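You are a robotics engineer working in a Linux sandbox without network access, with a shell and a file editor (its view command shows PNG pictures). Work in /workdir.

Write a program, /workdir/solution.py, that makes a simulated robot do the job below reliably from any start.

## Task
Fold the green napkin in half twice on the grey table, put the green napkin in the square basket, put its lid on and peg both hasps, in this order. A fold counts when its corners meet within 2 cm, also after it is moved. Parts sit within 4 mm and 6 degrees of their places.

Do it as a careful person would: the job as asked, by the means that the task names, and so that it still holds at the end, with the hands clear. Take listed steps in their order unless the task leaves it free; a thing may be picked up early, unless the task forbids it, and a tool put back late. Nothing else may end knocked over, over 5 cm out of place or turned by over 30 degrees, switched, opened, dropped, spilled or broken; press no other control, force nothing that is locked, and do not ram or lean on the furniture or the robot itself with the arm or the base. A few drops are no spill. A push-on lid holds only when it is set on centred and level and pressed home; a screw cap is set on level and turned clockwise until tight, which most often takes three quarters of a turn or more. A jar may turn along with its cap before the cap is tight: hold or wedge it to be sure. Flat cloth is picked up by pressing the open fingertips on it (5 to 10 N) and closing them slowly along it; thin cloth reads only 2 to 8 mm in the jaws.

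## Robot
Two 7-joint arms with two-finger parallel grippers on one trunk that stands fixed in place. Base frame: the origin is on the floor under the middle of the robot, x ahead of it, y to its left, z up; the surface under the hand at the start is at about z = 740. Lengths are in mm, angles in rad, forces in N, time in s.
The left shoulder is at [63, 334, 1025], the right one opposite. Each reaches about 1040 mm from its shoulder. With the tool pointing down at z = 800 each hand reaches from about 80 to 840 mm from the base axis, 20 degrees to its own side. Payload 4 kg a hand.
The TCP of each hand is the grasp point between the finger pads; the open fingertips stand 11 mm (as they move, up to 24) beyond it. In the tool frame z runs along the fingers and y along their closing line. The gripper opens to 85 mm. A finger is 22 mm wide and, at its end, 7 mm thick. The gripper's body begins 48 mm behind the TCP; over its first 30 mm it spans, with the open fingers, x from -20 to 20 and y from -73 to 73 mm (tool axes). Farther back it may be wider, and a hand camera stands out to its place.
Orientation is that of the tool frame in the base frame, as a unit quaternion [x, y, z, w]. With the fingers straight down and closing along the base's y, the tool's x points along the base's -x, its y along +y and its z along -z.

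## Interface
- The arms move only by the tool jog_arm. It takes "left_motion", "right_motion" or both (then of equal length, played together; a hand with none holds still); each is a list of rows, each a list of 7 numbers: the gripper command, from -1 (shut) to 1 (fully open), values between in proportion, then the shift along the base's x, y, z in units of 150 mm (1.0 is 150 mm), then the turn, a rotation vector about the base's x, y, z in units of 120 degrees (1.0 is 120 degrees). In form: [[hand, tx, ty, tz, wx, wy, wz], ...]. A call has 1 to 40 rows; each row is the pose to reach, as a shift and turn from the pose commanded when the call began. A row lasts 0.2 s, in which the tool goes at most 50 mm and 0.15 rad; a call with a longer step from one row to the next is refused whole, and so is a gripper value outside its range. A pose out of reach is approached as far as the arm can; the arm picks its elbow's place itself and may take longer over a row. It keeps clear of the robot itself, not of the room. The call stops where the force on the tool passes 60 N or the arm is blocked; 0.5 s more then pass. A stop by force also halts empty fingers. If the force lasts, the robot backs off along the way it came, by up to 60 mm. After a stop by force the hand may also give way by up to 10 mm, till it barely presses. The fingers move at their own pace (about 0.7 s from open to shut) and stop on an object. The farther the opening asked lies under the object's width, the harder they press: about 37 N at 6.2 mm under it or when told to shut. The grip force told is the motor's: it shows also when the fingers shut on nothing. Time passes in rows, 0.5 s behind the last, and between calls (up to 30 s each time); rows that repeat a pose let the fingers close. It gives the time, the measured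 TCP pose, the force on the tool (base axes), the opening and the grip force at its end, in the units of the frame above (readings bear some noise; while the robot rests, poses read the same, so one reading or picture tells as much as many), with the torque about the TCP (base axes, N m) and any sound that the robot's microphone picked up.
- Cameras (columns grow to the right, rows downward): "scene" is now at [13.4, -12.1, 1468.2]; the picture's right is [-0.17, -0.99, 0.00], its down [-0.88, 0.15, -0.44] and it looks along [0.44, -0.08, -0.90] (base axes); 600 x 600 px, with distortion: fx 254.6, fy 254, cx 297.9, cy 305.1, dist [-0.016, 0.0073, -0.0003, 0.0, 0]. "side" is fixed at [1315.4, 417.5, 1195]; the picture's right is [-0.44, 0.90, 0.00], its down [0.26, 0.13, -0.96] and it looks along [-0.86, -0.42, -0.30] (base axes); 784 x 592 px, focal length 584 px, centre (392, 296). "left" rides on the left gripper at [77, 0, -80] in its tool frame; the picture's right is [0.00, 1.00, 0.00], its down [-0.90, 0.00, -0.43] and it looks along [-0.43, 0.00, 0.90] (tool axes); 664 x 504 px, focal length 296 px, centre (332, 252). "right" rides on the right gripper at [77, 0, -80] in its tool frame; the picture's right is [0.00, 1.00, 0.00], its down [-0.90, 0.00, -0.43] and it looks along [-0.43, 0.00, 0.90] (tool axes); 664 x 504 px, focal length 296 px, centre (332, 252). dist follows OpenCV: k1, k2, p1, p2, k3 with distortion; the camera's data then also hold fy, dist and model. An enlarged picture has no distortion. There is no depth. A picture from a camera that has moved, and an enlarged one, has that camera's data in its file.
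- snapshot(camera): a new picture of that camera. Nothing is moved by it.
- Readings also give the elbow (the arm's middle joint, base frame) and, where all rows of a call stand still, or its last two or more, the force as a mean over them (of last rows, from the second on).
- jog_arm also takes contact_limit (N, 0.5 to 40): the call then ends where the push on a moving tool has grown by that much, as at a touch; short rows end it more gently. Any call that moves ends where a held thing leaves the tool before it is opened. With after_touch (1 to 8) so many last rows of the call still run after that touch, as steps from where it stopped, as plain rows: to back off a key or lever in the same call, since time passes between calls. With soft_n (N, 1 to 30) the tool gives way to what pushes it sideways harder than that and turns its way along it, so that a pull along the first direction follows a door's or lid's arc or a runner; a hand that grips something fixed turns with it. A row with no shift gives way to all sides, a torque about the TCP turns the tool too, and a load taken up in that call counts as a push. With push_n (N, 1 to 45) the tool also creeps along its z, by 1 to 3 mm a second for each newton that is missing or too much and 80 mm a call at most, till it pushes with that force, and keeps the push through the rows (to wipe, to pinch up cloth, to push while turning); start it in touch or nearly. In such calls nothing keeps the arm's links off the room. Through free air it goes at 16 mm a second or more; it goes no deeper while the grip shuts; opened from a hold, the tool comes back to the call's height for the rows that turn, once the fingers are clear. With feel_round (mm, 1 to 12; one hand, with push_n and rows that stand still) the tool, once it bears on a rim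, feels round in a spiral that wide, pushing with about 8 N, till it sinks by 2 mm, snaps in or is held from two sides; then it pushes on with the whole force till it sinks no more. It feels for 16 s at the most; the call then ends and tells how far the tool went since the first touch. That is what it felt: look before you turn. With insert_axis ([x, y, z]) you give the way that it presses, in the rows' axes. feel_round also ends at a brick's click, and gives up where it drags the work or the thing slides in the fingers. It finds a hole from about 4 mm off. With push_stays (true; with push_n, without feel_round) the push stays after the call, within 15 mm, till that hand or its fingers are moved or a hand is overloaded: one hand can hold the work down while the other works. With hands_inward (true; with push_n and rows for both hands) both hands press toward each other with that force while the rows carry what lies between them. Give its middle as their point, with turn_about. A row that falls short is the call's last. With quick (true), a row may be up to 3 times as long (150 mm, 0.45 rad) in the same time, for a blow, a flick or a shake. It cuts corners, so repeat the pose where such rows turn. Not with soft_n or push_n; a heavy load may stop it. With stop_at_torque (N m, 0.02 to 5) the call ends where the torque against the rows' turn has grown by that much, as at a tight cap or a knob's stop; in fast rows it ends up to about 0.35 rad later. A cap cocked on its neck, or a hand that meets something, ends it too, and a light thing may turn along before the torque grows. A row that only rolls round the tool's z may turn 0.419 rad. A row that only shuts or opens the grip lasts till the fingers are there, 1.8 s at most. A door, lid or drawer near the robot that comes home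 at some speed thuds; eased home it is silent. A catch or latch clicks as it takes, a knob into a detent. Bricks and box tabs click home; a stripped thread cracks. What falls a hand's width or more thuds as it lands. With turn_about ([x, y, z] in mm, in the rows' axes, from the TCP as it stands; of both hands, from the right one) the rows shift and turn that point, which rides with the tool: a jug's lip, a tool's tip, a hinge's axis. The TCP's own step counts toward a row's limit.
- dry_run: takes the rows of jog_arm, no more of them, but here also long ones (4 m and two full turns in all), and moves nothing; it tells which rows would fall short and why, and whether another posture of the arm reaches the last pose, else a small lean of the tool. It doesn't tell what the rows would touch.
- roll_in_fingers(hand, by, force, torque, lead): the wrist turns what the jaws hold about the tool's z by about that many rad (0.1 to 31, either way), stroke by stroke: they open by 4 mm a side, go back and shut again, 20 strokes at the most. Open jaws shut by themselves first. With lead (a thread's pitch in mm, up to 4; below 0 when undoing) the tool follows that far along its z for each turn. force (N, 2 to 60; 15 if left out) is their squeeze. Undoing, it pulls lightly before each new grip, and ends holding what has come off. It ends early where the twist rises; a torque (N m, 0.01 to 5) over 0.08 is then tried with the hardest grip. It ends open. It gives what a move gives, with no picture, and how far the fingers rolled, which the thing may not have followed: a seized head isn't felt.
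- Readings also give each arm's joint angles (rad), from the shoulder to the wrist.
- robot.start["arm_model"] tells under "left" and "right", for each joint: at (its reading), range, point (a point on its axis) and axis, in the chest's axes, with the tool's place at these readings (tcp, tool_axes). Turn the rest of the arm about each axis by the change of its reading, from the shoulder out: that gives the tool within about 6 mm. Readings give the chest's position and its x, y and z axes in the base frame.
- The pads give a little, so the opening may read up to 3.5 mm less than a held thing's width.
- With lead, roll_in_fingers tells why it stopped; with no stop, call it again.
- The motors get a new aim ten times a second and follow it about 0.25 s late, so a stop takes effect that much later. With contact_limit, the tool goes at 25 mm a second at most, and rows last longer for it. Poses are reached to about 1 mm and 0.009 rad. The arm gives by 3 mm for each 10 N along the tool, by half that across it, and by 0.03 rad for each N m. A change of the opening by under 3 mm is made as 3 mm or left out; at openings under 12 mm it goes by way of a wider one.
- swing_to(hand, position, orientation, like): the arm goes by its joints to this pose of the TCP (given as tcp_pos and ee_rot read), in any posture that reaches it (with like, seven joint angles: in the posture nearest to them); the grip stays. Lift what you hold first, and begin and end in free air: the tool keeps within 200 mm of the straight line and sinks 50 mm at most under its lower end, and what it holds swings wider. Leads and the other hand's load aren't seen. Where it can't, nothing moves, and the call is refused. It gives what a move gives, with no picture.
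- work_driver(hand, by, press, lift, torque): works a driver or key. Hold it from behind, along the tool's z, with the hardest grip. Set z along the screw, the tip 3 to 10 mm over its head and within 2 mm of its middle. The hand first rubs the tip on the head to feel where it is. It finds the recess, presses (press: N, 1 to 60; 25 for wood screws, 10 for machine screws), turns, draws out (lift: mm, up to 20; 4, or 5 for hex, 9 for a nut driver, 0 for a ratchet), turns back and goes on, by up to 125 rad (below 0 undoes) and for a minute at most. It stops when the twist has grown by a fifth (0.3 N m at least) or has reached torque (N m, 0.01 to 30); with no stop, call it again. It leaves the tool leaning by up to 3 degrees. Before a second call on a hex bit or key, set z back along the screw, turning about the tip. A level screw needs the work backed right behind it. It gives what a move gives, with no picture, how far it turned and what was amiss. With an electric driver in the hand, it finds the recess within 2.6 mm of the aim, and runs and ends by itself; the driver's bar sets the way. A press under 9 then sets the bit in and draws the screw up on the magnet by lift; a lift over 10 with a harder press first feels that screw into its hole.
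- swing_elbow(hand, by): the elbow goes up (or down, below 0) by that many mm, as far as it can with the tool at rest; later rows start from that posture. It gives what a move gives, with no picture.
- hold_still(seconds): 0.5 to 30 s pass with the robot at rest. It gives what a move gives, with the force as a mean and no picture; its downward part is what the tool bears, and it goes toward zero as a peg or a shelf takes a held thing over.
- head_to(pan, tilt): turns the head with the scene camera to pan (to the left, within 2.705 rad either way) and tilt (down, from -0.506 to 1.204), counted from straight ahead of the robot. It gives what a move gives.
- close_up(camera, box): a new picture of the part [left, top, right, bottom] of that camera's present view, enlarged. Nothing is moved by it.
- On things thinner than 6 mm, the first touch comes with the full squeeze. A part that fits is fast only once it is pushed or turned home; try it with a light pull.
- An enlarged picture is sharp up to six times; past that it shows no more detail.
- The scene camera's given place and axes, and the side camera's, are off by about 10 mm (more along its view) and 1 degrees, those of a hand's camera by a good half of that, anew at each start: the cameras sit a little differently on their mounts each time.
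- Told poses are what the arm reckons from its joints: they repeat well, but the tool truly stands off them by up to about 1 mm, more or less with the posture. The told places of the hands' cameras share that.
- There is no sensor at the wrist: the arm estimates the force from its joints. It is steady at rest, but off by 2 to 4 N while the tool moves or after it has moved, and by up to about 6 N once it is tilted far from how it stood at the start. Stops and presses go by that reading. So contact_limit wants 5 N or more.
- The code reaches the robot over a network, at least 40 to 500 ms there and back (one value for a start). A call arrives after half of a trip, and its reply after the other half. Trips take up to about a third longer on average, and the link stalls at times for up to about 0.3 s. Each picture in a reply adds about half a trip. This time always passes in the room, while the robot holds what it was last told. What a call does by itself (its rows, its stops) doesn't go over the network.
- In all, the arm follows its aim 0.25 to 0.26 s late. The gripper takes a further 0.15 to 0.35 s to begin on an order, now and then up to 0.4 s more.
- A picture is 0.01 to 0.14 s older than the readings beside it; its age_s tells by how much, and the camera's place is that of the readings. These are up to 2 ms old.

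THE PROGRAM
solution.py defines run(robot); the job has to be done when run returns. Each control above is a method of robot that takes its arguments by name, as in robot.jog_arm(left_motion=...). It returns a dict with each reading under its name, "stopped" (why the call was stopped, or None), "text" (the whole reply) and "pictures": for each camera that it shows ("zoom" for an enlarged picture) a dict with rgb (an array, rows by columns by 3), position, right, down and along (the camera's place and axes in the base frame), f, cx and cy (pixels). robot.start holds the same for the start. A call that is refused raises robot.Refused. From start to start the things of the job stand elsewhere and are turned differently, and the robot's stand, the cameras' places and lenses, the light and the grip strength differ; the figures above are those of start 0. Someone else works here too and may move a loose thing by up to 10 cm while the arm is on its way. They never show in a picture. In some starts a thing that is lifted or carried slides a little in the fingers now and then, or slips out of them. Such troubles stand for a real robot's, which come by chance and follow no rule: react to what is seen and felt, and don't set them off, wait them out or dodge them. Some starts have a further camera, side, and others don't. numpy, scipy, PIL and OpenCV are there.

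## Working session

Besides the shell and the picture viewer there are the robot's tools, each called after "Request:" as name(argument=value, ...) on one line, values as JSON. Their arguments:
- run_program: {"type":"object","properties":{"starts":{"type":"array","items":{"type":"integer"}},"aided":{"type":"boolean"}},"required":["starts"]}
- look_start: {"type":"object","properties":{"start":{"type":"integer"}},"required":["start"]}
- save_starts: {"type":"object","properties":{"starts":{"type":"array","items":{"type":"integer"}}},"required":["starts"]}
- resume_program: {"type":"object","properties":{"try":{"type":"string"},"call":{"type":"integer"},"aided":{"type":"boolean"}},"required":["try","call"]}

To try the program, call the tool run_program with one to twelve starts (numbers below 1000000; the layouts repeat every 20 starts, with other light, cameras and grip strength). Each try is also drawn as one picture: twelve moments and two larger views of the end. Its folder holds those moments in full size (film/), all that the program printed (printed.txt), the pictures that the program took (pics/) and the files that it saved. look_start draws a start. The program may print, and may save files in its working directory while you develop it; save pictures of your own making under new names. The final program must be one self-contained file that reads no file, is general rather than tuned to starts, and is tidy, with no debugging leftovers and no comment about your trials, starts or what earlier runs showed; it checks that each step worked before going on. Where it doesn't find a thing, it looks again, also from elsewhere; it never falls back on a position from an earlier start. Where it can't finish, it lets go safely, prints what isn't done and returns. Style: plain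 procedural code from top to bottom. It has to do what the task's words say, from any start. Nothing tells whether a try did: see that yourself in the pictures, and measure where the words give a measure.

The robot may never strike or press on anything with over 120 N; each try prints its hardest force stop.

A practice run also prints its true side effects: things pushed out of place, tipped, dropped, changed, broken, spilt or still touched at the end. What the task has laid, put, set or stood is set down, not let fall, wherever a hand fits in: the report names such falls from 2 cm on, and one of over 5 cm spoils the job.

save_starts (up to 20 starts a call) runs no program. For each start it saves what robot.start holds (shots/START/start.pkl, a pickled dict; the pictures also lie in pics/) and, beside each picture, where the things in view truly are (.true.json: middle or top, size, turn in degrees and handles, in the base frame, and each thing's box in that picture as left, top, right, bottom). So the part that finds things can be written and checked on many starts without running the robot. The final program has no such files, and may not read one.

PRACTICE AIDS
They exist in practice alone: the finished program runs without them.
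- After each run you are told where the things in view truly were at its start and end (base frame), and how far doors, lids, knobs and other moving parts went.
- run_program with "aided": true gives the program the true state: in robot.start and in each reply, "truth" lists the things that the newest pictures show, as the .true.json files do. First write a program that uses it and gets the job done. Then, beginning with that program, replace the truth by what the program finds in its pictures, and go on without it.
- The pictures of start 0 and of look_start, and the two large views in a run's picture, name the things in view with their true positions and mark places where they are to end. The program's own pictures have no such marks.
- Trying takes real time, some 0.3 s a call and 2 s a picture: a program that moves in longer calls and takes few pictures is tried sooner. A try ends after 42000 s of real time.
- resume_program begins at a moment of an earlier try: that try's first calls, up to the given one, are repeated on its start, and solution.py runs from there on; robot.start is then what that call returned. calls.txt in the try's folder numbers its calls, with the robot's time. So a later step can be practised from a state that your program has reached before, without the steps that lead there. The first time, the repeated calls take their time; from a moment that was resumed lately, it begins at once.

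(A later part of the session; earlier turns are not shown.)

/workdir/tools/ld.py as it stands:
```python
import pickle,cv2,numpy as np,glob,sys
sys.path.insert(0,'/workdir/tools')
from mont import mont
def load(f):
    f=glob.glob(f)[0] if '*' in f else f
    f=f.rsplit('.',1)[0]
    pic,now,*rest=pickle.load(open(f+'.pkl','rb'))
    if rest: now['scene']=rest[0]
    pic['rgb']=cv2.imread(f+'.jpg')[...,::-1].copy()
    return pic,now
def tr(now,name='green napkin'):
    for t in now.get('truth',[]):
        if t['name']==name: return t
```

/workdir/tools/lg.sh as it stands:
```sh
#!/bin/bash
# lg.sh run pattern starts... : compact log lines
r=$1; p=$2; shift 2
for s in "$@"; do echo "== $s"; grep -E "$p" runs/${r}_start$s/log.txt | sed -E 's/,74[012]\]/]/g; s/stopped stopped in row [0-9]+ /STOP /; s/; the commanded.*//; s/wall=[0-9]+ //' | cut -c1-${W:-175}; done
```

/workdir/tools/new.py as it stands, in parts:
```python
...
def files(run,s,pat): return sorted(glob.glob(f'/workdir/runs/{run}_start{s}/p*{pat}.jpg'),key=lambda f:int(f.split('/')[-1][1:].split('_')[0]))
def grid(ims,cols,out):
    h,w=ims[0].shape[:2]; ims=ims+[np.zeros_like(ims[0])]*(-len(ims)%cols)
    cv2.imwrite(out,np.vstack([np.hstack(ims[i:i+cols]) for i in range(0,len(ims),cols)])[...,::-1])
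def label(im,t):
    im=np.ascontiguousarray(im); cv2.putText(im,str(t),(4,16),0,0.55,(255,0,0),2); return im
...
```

```bash
cd /workdir && W=220 tools/lg.sh 065 "." 4 | sed -n 1,80p; cat prog/x_lib.py
```

```text
== 4
   0 layout 4 {'limit': 560, 'run': 290, 'lean0': 0.0, 'lean1': 0.45, 'tilt': 0.25, 'over': -0.1, 'yoff': 8, 'push': 9, 'sweep': (14, 23, 32, 41, 50), 'force': False, 'drop': (0, 0, 0)}
   0 SWING right [0.4,0.5,1.1,1.4,-0.4,1.5,-2.5]
  26 CAL [4.459, -4.539, -0.733, -0.001, 0.008, -0.005] 310 365
  26 CAL [-1.12, -1.815, -10.088, 0.002, -0.001, -0.005] 295 404
  30 LOCATE basket 800.0 [572.0,-274.4] 83.6 side 238.7 seen 1.00 T [572,-274,770] 83/0
  32 PEGS [[326,-348],[333,-222]] T [333,-222,760] -15/0 [326,-348,760] 18/0
  36 LOCATE lid 752.0 [463.8,424.0] -59.2 side 237.1 seen 1.00 T [464,422,759] -59/0
  37 KNOB [0.2,0.1]
  44 STOP (left hand): the force on the tool changed by as much as was asked
  45 knob l [463.3,424.3,781.5] F[-1,1,-1] w25.9 g27 q7 1.0
  50 STOP (left hand): the force on the tool changed by as much as was asked
  50 touch -0.1 l [461.7,427.4,781.2] F[-1,0,-1] w25.9 g28 q7 0.2
  53 LOCATE lid 752.0 [462.6,428.8] -0.4 side 237.2 seen 1.00 T [463,427,759] -1/0
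  53 SWING left [0.5,-0.1,0.8,1.8,-0.0,1.2,0.3]
  56 SWING right [0.3,-0.2,0.0,2.1,0.1,1.1,-0.3]
  62 SHAPE area 0.35 [-151,-91,-134,-103] stray 49 T [[501,0],[434,-81],[612,-126],[640,124]] top69
  62 HOLD ('left', 'right') [616,15] span 203 line 1.46 {'right'} 1.0
  73 PINCH l [627.4,115.9,766.2] F[1,0,0] w2.0 g28 q7 -1.7 | r [604.7,-86.4,767.9] F[-1,0,0] w1.6 g27 q7 -1.9
  80 STOP (left hand): the force on the tool changed by as much as was asked
  85 laid l [616.5,204.7,767.8] F[0,-1,-3] w2.0 g28 q7 -1.6 | r [616.3,-15.9,769.0] F[-2,1,1] w1.6 g28 q7 -2.0
  88 swept l [686.9,203.1,761.9] F[-2,-2,7] w51.1 g2 q7 -1.6 | r [686.2,-15.1,762.2] F[-4,1,6] w50.8 g2 q7 -2.0
  93 SHAPE area 0.78 [2,-17,8,-137] stray 16 T [[361,224,743],[349,-7],[688,-95],[696,211]] top26
  93 HOLD ('left', 'right') [539,189] span 324 line -0.02 set() -1.0
 108 PINCH l [701.7,185.4,765.5] F[0,-2,2] w2.3 g11 q7 -0.2 | r [376.2,192.8,768.7] F[-1,2,0] w2.0 g28 q7 -1.2
 120 laid l [412.5,265.6,768.5] F[2,-4,-1] w2.3 g11 q7 -1.6 | r [414.2,-75.8,768.8] F[-2,4,2] w2.0 g28 q7 0.5
 123 swept l [345.2,265.8,762.2] F[3,0,6] w50.4 g2 q7 -1.6 | r [345.7,-76.2,761.7] F[1,1,8] w50.8 g1 q7 0.4
 131 SHAPE area 0.92 [-75,0,3,13] stray 17 T [[308,-78],[662,-67],[651,288],[366,266,749]] top23
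 131 HOLD ('left', 'right') [618,111] span 325 line 1.60 {'right'} 1.0
 140 PINCH l [612.1,274.4,767.1] F[1,0,-1] w2.0 g27 q7 -1.5 | r [623.2,-51.9,767.5] F[-2,2,1] w2.0 g28 q7 -1.8
 147 STOP (right hand): the force on the tool changed by as much as was asked
 152 laid l [616.7,262.7,767.8] F[1,-1,-2] w2.0 g28 q7 -1.6 | r [617.3,-74.3,768.9] F[-2,1,-1] w2.0 g28 q7 -1.9
 156 swept l [686.5,261.6,762.3] F[-1,-1,5] w49.7 g1 q7 -1.6 | r [687.0,-73.1,761.8] F[-3,1,7] w50.8 g1 q7 -1.9
 159 SHAPE area 1.01 [-1,5,0,1] stray 3 T [[361,-90],[717,-83],[715,271],[363,265]] top6
 159 FLAT missing [0,0,1,3,0,-1,0,-1] sides [350,355,352,351] skew 8 [[712,273],[714,-82],[362,-87],[362,264]] [15,15]
 170 PINCH l [538.5,250.9,766.0] F[0,-1,-2] w2.0 g28 q7 -1.6 | r [539.1,-65.0,767.9] F[-1,1,0] w2.0 g28 q7 -1.9
 170 ## 1shut p24 2.0/2.0 T [[384,-91],[699,-83],[696,273],[386,265]] top18
 174 ## 1hang p25 2.0/2.0 T [[843,-87,770],[861,-81,776],[854,274,774],[850,263,782]] top207
 185 FOLD1 under [691,274] off [-2,0] beyond [2,2] contrast 0.10 T [[694,-87],[695,-83,743],[692,273,744],[688,268]] top26
 200 LOCATE basket 800.0 [571.9,-274.6] 83.7 side 238.8 seen 1.00 T [572,-274,770] 83/0
 204 PACKET share 1.02 contrast 0.11 top [700,280] lie -0.01 tip -2 beyond [5,1] MEET 21/21 D[686,270] CBA [4,7,1] [7,8,1] [19,8,4]
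 218 SCOOP r [612.5,141.1,766.1] F[-2,-3,7] w11.2 g28 q7 -0.8
 218 ## Tshut p30 50.4/11.2 T [[708,278,744],[693,292,745],[690,290,743],[687,284]] top26
 228 HAULED r [567.7,-332.0,779.9] F[-1,2,5] w9.5 g28 q7 -0.3
 232 LOCATE basket 800.0 [572.0,-274.4] 83.7 side 238.6 seen 1.00 T [572,-274,770] 83/0
 232 PACKET share 1.03 contrast 0.12 top [659,-200] lie -0.02 tip 1 beyond [5,15] MEET 23/23 D[646,-186,748] CBA [1,1,1] [1,1,2] [18,-14,2]
 232 DONE folding the napkin and putting it in the basket t=232
 235 LOCATE lid 752.0 [462.2,428.4] -0.4 side 237.0 seen 1.00 T [463,427,759] -1/0
 238 KNOB [0.5,-0.0]
 244 STOP (left hand): the force on the tool changed by as much as was asked
 246 knob l [462.0,428.8,782.2] F[0,0,1] w25.6 g28 q7 1.0
 251 STOP (left hand): the force on the tool changed by as much as was asked
 251 touch 1.0 l [471.1,113.8,782.3] F[1,-2,-2] w25.6 g28 q7 -0.8
 255 LOCATE lid 752.0 [472.5,115.1] 84.4 side 237.0 seen 1.00 T [472,114,759] 84/0
 259 LOCATE basket 800.0 [572.2,-274.4] 83.7 side 238.9 seen 1.00 T [572,-274,770] 83/0
 262 LOCATE lid 752.0 [472.0,113.4] 84.3 side 238.3 seen 1.00 T [472,114,759] 84/0
 264 KNOB [-0.0,0.3]
 270 STOP (right hand): the force on the tool changed by as much as was asked
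 273 knob r [471.2,113.8,781.6] F[-3,0,2] w25.2 g27 q7 -0.7
 278 STOP (right hand): the force on the tool changed by as much as was asked
 278 touch -0.1 r [572.9,-274.5,833.2] F[-1,1,0] w25.2 g27 q7 -0.1
 281 LOCATE lid 804.0 [573.3,-274.5] 83.6 side 237.5 seen 0.96 T [573,-274,811] 83/0
 281 DONE putting the lid on t=281
 282 LOCATE lid 804.0 [573.1,-274.5] 83.6 side 238.3 seen 1.00 T [573,-274,811] 83/0
 282 EMPTY [[558.0,-408.6],[588.1,-140.3]] heads [] T [333,-222,760] -15/0 [326,-348,760] 18/0
 284 PEGS [[326,-348],[332,-222]] T [333,-222,760] -15/0 [326,-348,760] 18/0
 286 PEG [325.5,-347.1,772.0] shank [0,0] cam [341,-347,1027] T [333,-222,760] -15/0 [326,-348,760] 18/0
 291 peg r [324.8,-347.2,787.2] F[-2,1,1] w22.9 g29 q7 -0.3
 297 DROPPED
 300 LOCATE lid 804.0 [573.1,-274.6] 83.5 side 237.7 seen 0.98 T [573,-274,811] 83/0
 300 EMPTY [[557.9,-408.8],[588.3,-140.5]] heads [] T [333,-222,760] -15/0 [337,-17,750] 4/79
 302 PEGS [[347,-31],[333,-222]] T [333,-222,760] -15/0 [337,-17,750] 4/79
 304 PEG [332.7,-221.6,772.0] shank [0,0] cam [341,-217,1031] T [333,-222,760] -15/0 [337,-17,750] 4/79
 310 peg r [332.8,-221.3,787.5] F[-2,1,1] w22.9 g28 q7 -0.9
 313 ## overhole p45 85.1/22.9 T [559,-409,834] -49/0 [337,-17,750] 4/79
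 315 STOP (right hand): the force on the tool changed by as much as was asked
 315 touch -3.3 r [557.8,-408.1,829.0] F[-3,2,2] w22.9 g28 q7 -0.5
 318 LOCATE lid 804.0 [573.4,-274.1] 83.6 side 238.3 seen 1.00 T [574,-274,811] 83/0
 318 EMPTY [[588.4,-140.0]] heads [[557.8,-409.0]] T [557,-408,801] -48/0 [337,-17,750] 4/79
 320 PEGS [[346,-30]] T [557,-408,801] -48/0 [337,-17,750] 4/79

def setup(robot):
    note(robot.start)
    V.update(limit=1e9)
    scene.update(lid=(np.array([456.3, 430.0]), 0.0), basket=(np.array([572.0, -273.3]), np.radians(83.5)), near=301.0, lane=94.0)
    for h in HANDS: grip[h] = round(gap(h))
    camera['left'].update(error=np.array([0.681, -6.711, -1.525, 0.004, -0.004, -0.008]))
    camera['right'].update(error=np.array([-5.098, 6.901, -3.025, 0.001, -0.001, 0.002]))
def C3():
    T = [t for t in now.get('truth', []) if t['name'] == 'green napkin']
    if T:
        V['cs'] = np.array(T[0]['own_corners'], float); V['c'] = V['cs'].mean(0)
        if 'order' not in V: V['order'] = list(np.argsort(V['cs'][:, 2] + 1e-3 * V['cs'][:, 0]))
    return V['c']
ZOOMS = []
def zoom(robot, cam, tag, mm=55, shift=(0, 0, 0)):
    try: pic = note(robot.snapshot(camera=cam))['pictures'][cam]
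    except Exception as e: log('nocam', cam); return
    if cam in HANDS: pic = corrected(pic, camera[cam]['error'])
    c = C3() + shift; u, v = project(pic, c); r = mm * pic['f'] / ((c - pic['position']) @ pic['along'])
    try: z = note(robot.close_up(camera=cam, box=[float(u - r), float(v - r), float(u + r), float(v + r)]))['pictures']['zoom']
    except Exception as e: log('nozoom', cam, e); return
    im = z['rgb']; m = min(im.shape[:2]); o = (im.shape[1] - m) // 2; im = np.ascontiguousarray(cv2.resize(im[:m, o:o + m], (400, 400), interpolation=cv2.INTER_AREA))
    cv2.putText(im, '%s %s t%.0f' % (tag, cam, now['t']), (4, 16), 0, 0.55, (255, 0, 0), 2); ZOOMS.append(im)
    ims = ZOOMS + [0 * im] * (-len(ZOOMS) % 4)
    cv2.imwrite('zooms.jpg', np.vstack([np.hstack(ims[i:i + 4]) for i in range(0, len(ims), 4)])[..., ::-1])
    log('Z', tag, cam, meet(), 'tip', J(tip_of('left')), 'w%.1f/%.1f' % (gap('left'), gap('right')))
def gather(robot, hand, pinned, inward, wide, share=1.0, level=TABLE_Z):
    """inner finger's pad at pinned; the outer one comes in from wide; share 1: inner finger stands still"""
    hold = one_hand(hand, pinned, nearest(heading(inward) - np.pi / 2, bearing(hand, pinned), np.pi))
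    def at_opening(width):
        return poses_of(hold, level - shortening(width), middle=pinned - (wide / 2 - share * (wide - width) / 2) * inward)[hand][:2]
    first, rot = at_opening(wide)
    move(robot, **{hand: [(first + z * UP, rot, wide) for z in (80, 40, 6)]})
    widths = np.r_[[wide] * 4, np.linspace(wide, 8, int(wide / 4.4)), 4, 0, 0, 0]
    play(robot, {hand: [(at_opening(max(w, 4))[0] - first + where(hand), rot, order) for w, order in zip(widths, np.r_[widths[1:], 0])]}, cloth=True, push_n=9)
    if gap(hand) > 9: note(robot.hold_still(seconds=1))
    rep('GATHER', [hand]); hold['middle'] = tip_of(hand)[:2]
    return hold
def spin(robot, hand, centre, turn, shift=(0, 0), width=85):
    yaw = bearing(hand, centre) - turn / 2
    hold = one_hand(hand, np.array(centre, float), yaw)
    carry(robot, [poses_of(hold, TABLE_Z + 12 + z - shortening(width), width=width) for z in (90, 30, 3)])
    p, r = where(hand), facing(hand); n = int(max(abs(turn) / 0.12, length(np.array(shift, float)) / 20)) + 1
    rows = [(p, r, width)] * 4 + [(p + s * at(shift, 0), Rotation.from_euler('z', s * turn) * r, width) for s in np.linspace(0, 1, n + 1)[1:]]
    play(robot, {hand: rows + rows[-1:]}, cloth=True, push_n=6)
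    rep('SPUN', [hand])
    stroke(robot, hold, [(20 * UP, width), (45 * UP, width), (90 * UP, width)])
def top(robot, hand, tag, centre, half=130, z=750):
    pic = photo(robot, hand); C3()
    im = np.ascontiguousarray(cv2.resize(top_view(pic, np.array(centre, float), half, z, 0.5)[::-1, ::-1], (400, 400), interpolation=cv2.INTER_AREA))
    cv2.putText(im, '%s t%.0f' % (tag, now['t']), (4, 16), 0, 0.55, (255, 0, 0), 2); ZOOMS.append(im)
    ims = ZOOMS + [0 * im] * (-len(ZOOMS) % 4)
    cv2.imwrite('zooms.jpg', np.vstack([np.hstack(ims[i:i + 4]) for i in range(0, len(ims), 4)])[..., ::-1])
    log('TOP', tag, meet())
    return pic
PATH = ((44, 180, 812), (44, 130, 820), (44, 80, 820), (44, 20, 810), (32, -35, 795), (-8, -62, 775), (-62, -72, 753))
def scoop2(robot, tip, inward, deep=45, wide=57):
    pinned = tip + deep * inward
    hold = one_hand("right", pinned, heading(inward) - np.pi / 2)
    def at_opening(width):
        return poses_of(hold, TABLE_Z - shortening(width), middle=pinned - width / 2 * inward)["right"][:2]
    first, rot = at_opening(wide)
    move(robot, right=[(first + z * UP, rot, wide) for z in (80, 40, 4)])
    widths = np.r_[[wide] * 4, np.linspace(wide, 8, int(wide / 4.3)), 4, 0, 0, 0]
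    rows = [(at_opening(max(width, 4))[0] - first + where("right"), rot, order) for width, order in zip(widths, np.r_[widths[1:], 0])]
    play(robot, {"right": rows}, cloth=True, push_n=8)
    if gap("right") > 9: note(robot.hold_still(seconds=1))
    rep('SCOOP')
    hold["middle"] = tip_of("right")[:2]
    return hold
def haul2(robot, hold, path, tail, zooms=()):
    trail = 110; steps = [poses_of(hold, 765)]
    for i, (u, v, z) in enumerate(path):
        way = heading(in_basket(u, v) - tail)
        tail = in_basket(u, v) - trail * unit(way)
        steps.append(poses_of(hold, z, middle=in_basket(u, v), line=way + np.pi / 2))
        if i in zooms:
            carry(robot, steps, speed=150); steps = []; zoom(robot, 'side', 'h%d' % i, 150, (0, 60, 0))
    if steps: carry(robot, steps, speed=150)
    rep('HAULED')
    stroke(robot, hold, [(at(unit(way) * w / 2, 0), w) for w in (14, 20, 20, 20)] + [(at(unit(way) * 10, z), 20) for z in (25, 50, 80, 120)])
def lie_now():
    mid = np.array([t for t in now['truth'] if t['name'] == 'green napkin'][0]['centre'], float)[:2]
    return mid, unit(heading(mid - V['c'][:2]))
def held():
    grip['right'] = 0
    return one_hand('right', tip_of('right')[:2], yaw_of('right'))
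def release(robot, hold, way):
    stroke(robot, hold, [(at(unit(way) * w / 2, 0), w) for w in (14, 20, 20, 20)] + [(at(unit(way) * 10, z), 20) for z in (25, 50, 80, 120)])
def finish(robot):
    look_down(robot, 'right', scene['basket'][0], 1075)
    top(robot, 'right', 'end', scene['basket'][0])
def scoop3(robot, left, right, deep=40, wide=52):
    along = unit(heading(left - right)); inward = np.array([along[1], -along[0]])
    hold = two_hands(left - 17 * along + (deep - wide / 2) * inward, right + 17 * along + (deep - wide / 2) * inward)
    carry(robot, [poses_of(hold, TABLE_Z + z - shortening(wide), width=wide) for z in (80, 40, 4)])
    widths = np.r_[[wide] * 4, np.linspace(wide, 8, 12), 4, 0, 0, 0]
    stroke(robot, hold, [(at((wide - max(w, 4)) / 2 * inward, shortening(wide) - shortening(max(w, 4))), order) for w, order in zip(widths, np.r_[widths[1:], 0])], push_n=8)
    if max(gap('left'), gap('right')) > 9: note(robot.hold_still(seconds=1))
    rep('SCOOP')
    hold['middle'] = (tip_of('left') + tip_of('right'))[:2] / 2
    return hold
def scoop4(robot, edge, inward, deep, wide, drop, push=8):
    """drop: how much lower the outer fingertip runs than the inner one"""
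    pinned = edge + deep * inward; yaw = heading(inward) - np.pi / 2
    def at_opening(width):
        rot = tool(yaw, -min(drop / (width + 7), 0.2) * inward)
        side = rot.apply([0, 1, 0]); side *= np.sign(side[:2] @ inward)
        return at(pinned, TABLE_Z + drop) - width / 2 * side - (TIP - shortening(width)) * rot.apply(UP), rot
    first, rot = at_opening(wide)
    move(robot, right=[(first + z * UP, rot, wide) for z in (80, 40, 3)])
    widths = np.r_[[wide] * 4, np.linspace(wide, 8, int(wide / 4.3)), 4, 0, 0, 0]
    rows = [(at_opening(max(width, 4))[0] - first + where("right"), at_opening(max(width, 4))[1], order) for width, order in zip(widths, np.r_[widths[1:], 0])]
    play(robot, {"right": rows}, cloth=True, push_n=push)
    if gap("right") > 9: note(robot.hold_still(seconds=1))
    rep('SCOOP', ['right'])
    return one_hand('right', tip_of('right')[:2], yaw)
def jaws(robot, tag):
    z = note(robot.close_up(camera='right', box=[272, 250, 392, 370]))['pictures']['zoom']['rgb']
    m = min(z.shape[:2]); o = (z.shape[1] - m) // 2; im = np.ascontiguousarray(cv2.resize(z[:m, o:o + m], (400, 400), interpolation=cv2.INTER_AREA))
    cv2.putText(im, tag, (4, 16), 0, 0.55, (255, 0, 0), 2); ZOOMS.append(im)
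def midhaul(robot, hold, path=((260, 770), (215, 810), (170, 845), (120, 855), (70, 850), (30, 835), (-10, 810), (-40, 780), (-58, 753))):
    line = heading(in_basket(1, 0) - in_basket(0, 0))
    def go(path): carry(robot, [poses_of(hold, z, middle=in_basket(0, v), line=line) for v, z in path], speed=150)
    jaws(robot, 'shut'); zoom(robot, 'side', 'shut', 70, (-90, -150, 0))
    carry(robot, [poses_of(hold, 765)]); go(path[:4])
    jaws(robot, 'wall'); zoom(robot, 'side', 'wall', 150, (-90, -90, 30))
    go(path[4:])
    zoom(robot, 'side', 'down', 150, (-90, -90, 30))
    release(robot, hold, line - np.pi / 2); finish(robot)
```

```bash
cd /workdir && for r in 060 061 062 063 064; do W=220 tools/lg.sh $r "." 64 | tail -22; done; cat prog/x_9.py prog/x_8.py
```

```text
== 64
 211 Z start side MEET 17/17 D[689,268,744] CBA [-11,2,-1] [-16,5,-2] [-13,4,-2] tip [480,310,1026] w50.3/50.3
 223 SCOOP l [539.5,405.6,1021.4] F[2,-2,-1] w50.3 g0 q7 0.4 | r [589.2,130.9,766.4] F[-1,-4,8] w3.1 g10 q7 -0.8
 223 Z shut side MEET 17/17 D[680,267] CBA [-4,1,0] [2,-2,1] [11,-6,3] tip [540,394,1000] w50.3/3.1
 228 Z wall side MEET 17/17 D[675,-78,746] CBA [-3,-8,-3] [-3,-11,-2] [7,-15,-1] tip [540,394,1000] w50.3/2.3
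 230 Z over side MEET 22/19 D[665,-117,756] CBA [1,-15,5] [-1,-18,11] [7,-18,10] tip [540,394,1000] w50.3/2.3
 232 Z down side MEET 21/20 D[664,-179,755] CBA [3,-17,-9] [-2,-20,-7] [3,-20,-5] tip [540,394,1000] w50.3/2.7
 238 TOP end MEET 22/21 D[662,-180,755] CBA [3,-18,-9] [-2,-21,-7] [3,-21,-5]
== 64
 211 Z start side MEET 17/17 D[673,273] CBA [3,-1,0] [5,-3,1] [16,-5,2] tip [480,310,1026] w50.3/50.3
 222 SCOOP l [539.6,405.6,1021.4] F[1,-2,-1] w50.3 g0 q7 0.4 | r [588.6,114.0,767.6] F[0,-4,9] w1.2 g6 q7 -0.8
 222 Z shut side MEET 16/16 D[675,270] CBA [-3,1,1] [3,-2,2] [12,-5,3] tip [540,394,1000] w50.3/1.2
 225 Z up side MEET 16/16 D[676,270] CBA [-4,1,0] [2,-2,1] [11,-5,2] tip [540,394,1000] w50.3/1.2
 228 Z wall side MEET 68/68 D[687,-51] CBA [-3,2,1] [2,-1,1] [23,-61,-1] tip [540,394,1000] w50.3/1.2
 231 Z down side MEET 56/52 D[663,-171,770] CBA [-5,0,7] [-5,-3,15] [29,-40,-10] tip [540,394,1000] w50.3/0.0
 237 TOP end MEET 56/52 D[662,-175,770] CBA [-5,0,6] [-6,-2,14] [29,-39,-10]
== 64
 211 Z start side MEET 17/17 D[673,273] CBA [3,-1,0] [5,-3,1] [16,-5,2] tip [480,310,1026] w50.3/50.3
 224 SCOOP r [589.6,128.3,765.2] F[-1,-4,8] w3.9 g8 q7 -0.7
 224 Z shut side MEET 15/15 D[668,274] CBA [-3,0,1] [2,-2,2] [11,-5,3] tip [540,394,1000] w50.3/3.9
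 229 Z wall side MEET 15/15 D[662,-60,744] CBA [-3,1,0] [-3,-7,0] [5,-12,0] tip [540,394,1000] w50.3/3.5
 232 Z down side MEET 17/17 D[665,-172,754] CBA [-3,-2,-1] [-11,-10,-3] [-6,-16,-3] tip [540,394,1000] w50.3/3.9
 237 TOP end MEET 19/19 D[663,-175,751] CBA [-3,-2,-1] [-11,-12,-2] [-6,-18,-1]
== 64
 211 Z start side MEET 17/17 D[673,273] CBA [3,-1,0] [5,-3,1] [16,-5,2] tip [480,310,1026] w50.3/50.3
 223 SCOOP r [588.9,128.7,765.1] F[0,-3,7] w3.1 g16 q7 -0.7
 223 Z shut side MEET 17/17 D[664,279,743] CBA [-3,0,0] [3,-2,1] [12,-8,2] tip [540,394,1000] w50.3/3.1
 230 Z wall side MEET 31/26 D[653,-143,750] CBA [0,-4,4] [-20,13,13] [-14,16,22] tip [540,394,1000] w50.3/3.1
 233 Z down side MEET 34/34 D[677,-188,752] CBA [4,-6,-2] [-29,3,-4] [-20,-1,-2] tip [540,394,1000] w50.3/3.1
 238 TOP end MEET 34/34 D[678,-192,752] CBA [3,-5,-2] [-30,3,-4] [-21,-1,-2]
== 64
 211 Z start side MEET 17/17 D[673,273] CBA [3,-1,0] [5,-3,1] [16,-5,2] tip [480,310,1026] w50.3/50.3
 224 SCOOP r [589.1,128.0,765.1] F[-2,-5,8] w3.5 g9 q7 -0.7
 224 Z shut side MEET 16/16 D[671,273] CBA [-3,1,1] [2,-1,1] [11,-6,3] tip [540,394,1000] w50.3/3.5
 228 Z wall side MEET 15/15 D[675,-32,744] CBA [-4,1,0] [-6,-8,0] [2,-13,1] tip [540,394,1000] w50.3/3.1
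 232 Z down side MEET 17/16 D[666,-173,756] CBA [-1,-2,-1] [-12,-10,-5] [-6,-15,-5] tip [540,394,1000] w50.3/3.9
 237 TOP end MEET 19/19 D[664,-176,751] CBA [-1,-4,-1] [-11,-12,-2] [-6,-18,-1]
def run(robot):
    setup(robot)
    zoom(robot, 'side', 'start', 70); V['order'][:2] = V['order'][1::-1]
    move(robot, left=[pose("left", at((540, scene["lane"] + 300), 1000), tool(0, (0, 0.5)))])
    midhaul(robot, scoop4(robot, np.array([587., 96]), unit(np.pi / 2 + 0.02), 40, 52, 3), ((260, 765), (215, 795), (180, 820), (120, 824), (70, 818), (30, 808), (-10, 790), (-40, 770), (-58, 753)))
def run(robot):
    setup(robot)
    zoom(robot, 'side', 'start', 70)
    hold = scoop3(robot, np.array([495., 272]), np.array([501., 94]))
    zoom(robot, 'side', 'shut', 150, (-90, -90, 0))
    m = hold['middle']
    carry(robot, [poses_of(hold, z, middle=m + (s, 0)) for s, z in ((0, 770), (20, 820), (65, 870), (110, 900), (120, 970))], speed=150)
    zoom(robot, 'side', 'hang', 150, (0, -90, 50)); zoom(robot, 'left', 'hang', 100, (0, 0, 30))
    line = heading(in_basket(0, 1) - in_basket(0, 0))
    bring(robot, hold, 970, in_basket(95, 0), line, 970)
    zoom(robot, 'side', 'over', 150, (0, -90, 50))
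    carry(robot, [poses_of(hold, z, middle=in_basket(u, 0)) for u, z in ((95, 892), (70, 878), (35, 858))], speed=120)
    zoom(robot, 'scene', 'half', 150, (0, -90, 50))
    carry(robot, [poses_of(hold, z, middle=in_basket(u, 0)) for u, z in ((-5, 820), (-40, 775), (-55, 753))], speed=120)
    rep('LAID')
    zoom(robot, 'side', 'down', 150, (-90, -90, 0))
    release(robot, hold, line + np.pi / 2); step_aside(robot, 'left'); finish(robot)
```

```bash
cd /workdir && ls runs/065_start4 | head -80; grep -n "set_creases" -A22 prog_064/e_fold.py | head -70; W=200 tools/lg.sh 053 "." 64 | tail -22
```

```text
calls.txt
film
film.png
log.txt
p01_left_look_down.jpg
p01_left_look_down.pkl
p02_right_look_down.jpg
p02_right_look_down.pkl
p03_left_calibrate.jpg
p03_left_calibrate.pkl
p04_right_calibrate.jpg
p04_right_calibrate.pkl
p05_left_calibrate.jpg
p05_left_calibrate.pkl
p06_right_calibrate.jpg
p06_right_calibrate.pkl
p07_left_calibrate.jpg
p07_left_calibrate.pkl
p08_right_calibrate.jpg
p08_right_calibrate.pkl
p09_left_calibrate.jpg
p09_left_calibrate.pkl
p10_right_calibrate.jpg
p10_right_calibrate.pkl
p11_right_look_down.jpg
p11_right_look_down.pkl
p12_right_look_down.jpg
p12_right_look_down.pkl
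p13_left_look_down.jpg
p13_left_look_down.pkl
p14_left_look_down.jpg
p14_left_look_down.pkl
p15_left_look_down.jpg
p15_left_look_down.pkl
p16_left_survey.jpg
p16_left_survey.pkl
p17_right_survey.jpg
p17_right_survey.pkl
p18_left_survey.jpg
p18_left_survey.pkl
p19_right_survey.jpg
p19_right_survey.pkl
p20_left_survey.jpg
p20_left_survey.pkl
p21_right_survey.jpg
p21_right_survey.pkl
p22_left_survey.jpg
p22_left_survey.pkl
p23_right_survey.jpg
p23_right_survey.pkl
p24_right_1shut.jpg
p24_right_1shut.pkl
p25_right_1hang.jpg
p25_right_1hang.pkl
p26_left_fold_twice.jpg
p26_left_fold_twice.pkl
p27_right_look_down.jpg
p27_right_look_down.pkl
p28_left_survey.jpg
p28_left_survey.pkl
p29_right_survey.jpg
p29_right_survey.pkl
p30_right_Tshut.jpg
p30_right_Tshut.pkl
p31_right_look_down.jpg
p31_right_look_down.pkl
p32_left_look_down.jpg
p32_left_look_down.pkl
p33_left_look_down.jpg
p33_left_look_down.pkl
p34_left_look_down.jpg
p34_left_look_down.pkl
p35_right_look_down.jpg
p35_right_look_down.pkl
p36_right_look_down.jpg
p36_right_look_down.pkl
p37_right_look_down.jpg
p37_right_look_down.pkl
p38_right_look_down.jpg
p38_right_look_down.pkl
68:def set_creases(robot, rim):
69-    """Presses the packet's two folded edges flat, so that its layers keep their places when it is moved."""
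70-    outline = corners_of(rim)
71-    step_aside(robot, "left")
72-    for end, share in V['iron']:
73-        along = heading(outline[end] - outline[2])
74-        out = unit(along + np.pi / 2 * np.sign(end - 2))
75-        spot = outline[2] + share * (outline[end] - outline[2]) - 7 * out
76-        press(robot, one_hand("right", spot, nearest(heading(out), bearing("right", spot), np.pi)), 38, 11 * out, 8)
77-        if 'truth' in robot.start: photo(robot, 'right'); log('IRON', end, share, meet(), truth('napkin')[-6:])  #D
78-
79-
80-def corners_meet(pic, rim, ahead, pattern, level, slack):
81-    """Whether the outline is that of the folded packet, with no layer standing out far beyond the top one's corner."""
82-    outline = corners_of(rim, ahead)
83-    lie = lie_of(outline)
84-    top, contrast = on_pattern(pic, outline[0] - 8 * unit(lie + np.pi / 4), lie + np.pi, CORNERS[2] * NAPKIN / 2, pattern, level + 7)
85-    share, near = area(rim) / (NAPKIN / 2) ** 2, rim[length(rim - top) < 50]
86-    log('PACKET share %.2f contrast %.2f' % (share, contrast), 'top', J(top), 'lie %.2f' % lie, 'tip %.0f' % inside(rim, top), 'beyond', J(((near - top) @ axes_of(lie).T).max(0)) if len(near) else None, meet(lie))  #D
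87-    if not 0.8 < share < 1.25 or contrast < 0.06 or inside(rim, top) < -8 - slack:
88-        return False
89-    return length(((near - top) @ axes_of(lie).T).max(0)) < 18 + slack
90-
--
181:                set_creases(robot, rim)
182-                continue
183-            move(robot, left=[pose("left", at((540, scene["lane"] + 300), 1000), tool(0, (0, 0.5)))])
184-            hold = scoop(robot, rim)
185-            if hold:
186-                break
187-        if not hold:
188-            plan = tip_hold(rim, unit(np.pi / 4), (45, 85))
189-            if now['t'] > V['limit'] or attempt == V['attempts'] - 1 or V.get('once'): return  #D
190-            if plan:
191-                spread(robot, *plan)
192-            continue
193-        haul(robot, hold)
194-        pic, rim = look_into_basket(robot)
195-        if rim is not None:
196-            walls, yaw = outlines(scene["basket"])[0], nearest(scene["basket"][1], 0, np.pi / 2)
197-            if corners_meet(pic, rim, yaw, pattern, TABLE_Z + 5, slack) and min(inside(walls, point) for point in rim[::10]) > -3:
198-                return
199-            if now['t'] > V['limit'] or attempt == V['attempts'] - 1 or V.get('once'): return  #D
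200-            fetch_out(robot, rim)
201-        clear_lane(robot)
202-    raise Failed("the napkin's corners would not stay together")
 160 FLAT missing [6,0,2,2,2,-1,0,-1] sides [342,349,346,352] skew 0 [[666,270],[687,-79],[341,-98],[325,253]] [15,15]
 165 PRESS l [334.1,245.7,765.0] F[1,-3,8] w0.0 g33 q7 -1.6 | r [350.4,-89.5,765.3] F[0,-2,8] w0.0 g33 q7 -2.0
 168 SHAPE area 0.98 [-11,-2,-7,5] stray 1 T [[342,-101],[689,-80],[662,268],[323,251]] top13
 168 FLAT missing [6,0,2,2,3,-1,0,-1] sides [342,349,346,352] skew -0 [[666,270],[687,-79],[341,-98],[325,253]] [15,15]
 177 PINCH l [499.3,243.7,768.8] F[0,0,0] w2.0 g41 q7 -1.6 | r [514.8,-70.5,767.7] F[1,0,-1] w2.0 g41 q7 -1.8
 177 ## 1shut p26 2.0/2.0 T [[362,-102],[674,-83],[650,268],[342,252]] top19
 182 ## 1hang p27 2.0/2.0 T [[816,-85,770],[833,-82,773],[823,268,774],[824,263,771]] top205
 192 FOLD1 under [677,270] off [-2,-1] beyond [4,4] contrast 0.10 T [[678,-85],[680,-82,745],[675,269,746],[678,268,746]] top27
 206 LOCATE basket 800.0 [572.0,-273.3] 83.5 side 238.7 seen 1.00 T [572,-274,770] 84/0
 210 PACKET share 1.03 contrast 0.12 top [685,271] lie 0.01 tip -3 beyond [5,4] MEET 17/17 D[676,272] CBA [-3,1,0] [2,-2,1] [13,-4,2]
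 223 PRESS r [561.9,106.6,767.9] F[-1,-2,7] w38.2 g0 q7 0.6
 224 IRON 1 0.3 MEET 15/15 D[676,272] CBA [-3,1,1] [2,-2,1] [11,-5,3]  top20
 227 PRESS r [646.3,105.8,767.9] F[-2,-2,7] w38.2 g1 q7 0.8
 228 IRON 1 0.78 MEET 15/15 D[676,272] CBA [-3,1,1] [2,-2,1] [11,-5,3]  top20
 235 PACKET share 1.03 contrast 0.12 top [683,270] lie 0.01 tip -3 beyond [5,6] MEET 15/15 D[676,272] CBA [-3,1,1] [2,-2,1] [11,-5,3]
 246 SCOOP l [539.7,407.6,1020.8] F[3,0,-1] w50.3 g0 q7 0.4 | r [542.7,130.5,766.5] F[-3,-3,8] w4.3 g8 q7 -1.6
 246 ## Tshut p36 50.3/4.3 T [[684,265,745],[677,269,743],[672,272,743],[675,271]] top20
 253 ## Tgate p37 50.3/3.9 T [[665,150,745],[657,151,744],[651,150,743],[654,151,743]] top45
 258 HAULED l [539.9,407.8,1020.8] F[2,0,-1] w50.3 g0 q7 0.4 | r [502.9,-337.2,777.2] F[-1,-1,3] w4.3 g8 q7 -0.9
 262 LOCATE basket 800.0 [569.2,-277.0] 84.0 side 238.8 seen 1.00 T [570,-278,770] 84/0
 262 PACKET share 0.99 contrast 0.13 top [647,-203] lie -0.04 tip 6 beyond [15,9] MEET 17/16 D[662,-204,749] CBA [-7,6,0] [-13,9,0] [-16,2,3]
 262 DONE folding the napkin and putting it in the basket t=262
```

```bash
cd /workdir && grep -n "push_n" runs/064_start64/calls.txt | tail -2 | cut -c1-1500; echo; grep -n "push_n.: 8\|push_n=8" runs/065_start64/calls.txt | head -2 | cut -c1-1500; tail -25 runs/064_start64/calls.txt | cut -c1-250
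```

```text
102 206.4 s jog_arm
103 206.6 s snapshot
104 210.2 s jog_arm
105 210.3 s snapshot
106 210.6 s snapshot
107 210.8 s snapshot
108 211.1 s close_up
109 214.4 s jog_arm
110 218.6 s jog_arm
111 223.5 s jog_arm
112 223.7 s close_up
113 223.9 s snapshot
114 224.2 s close_up
115 225.4 s jog_arm
116 228.5 s jog_arm
117 228.6 s close_up
118 228.9 s snapshot
119 229.1 s close_up
120 231.7 s jog_arm
121 231.9 s snapshot
122 232.2 s close_up
123 235.3 s jog_arm
124 236.9 s jog_arm
125 237.1 s snapshot
126 237.3 s snapshot
```

```bash
cd /workdir && cat > /tmp/a.py <<'E'
exec(open('/workdir/tools/new.py').read())
ims=[]
for s in (4,24,64,9,49,11,10,17,0,15,8):
    f=files('065',s,'Tshut')[0]
    im=cv2.imread(f)[...,::-1]
    ims.append(label(cv2.resize(im[170:400,202:462],(390,345)),s))
grid(ims,4,'/workdir/v/a.jpg')
E
python /tmp/a.py
```

```text
(no output)
```

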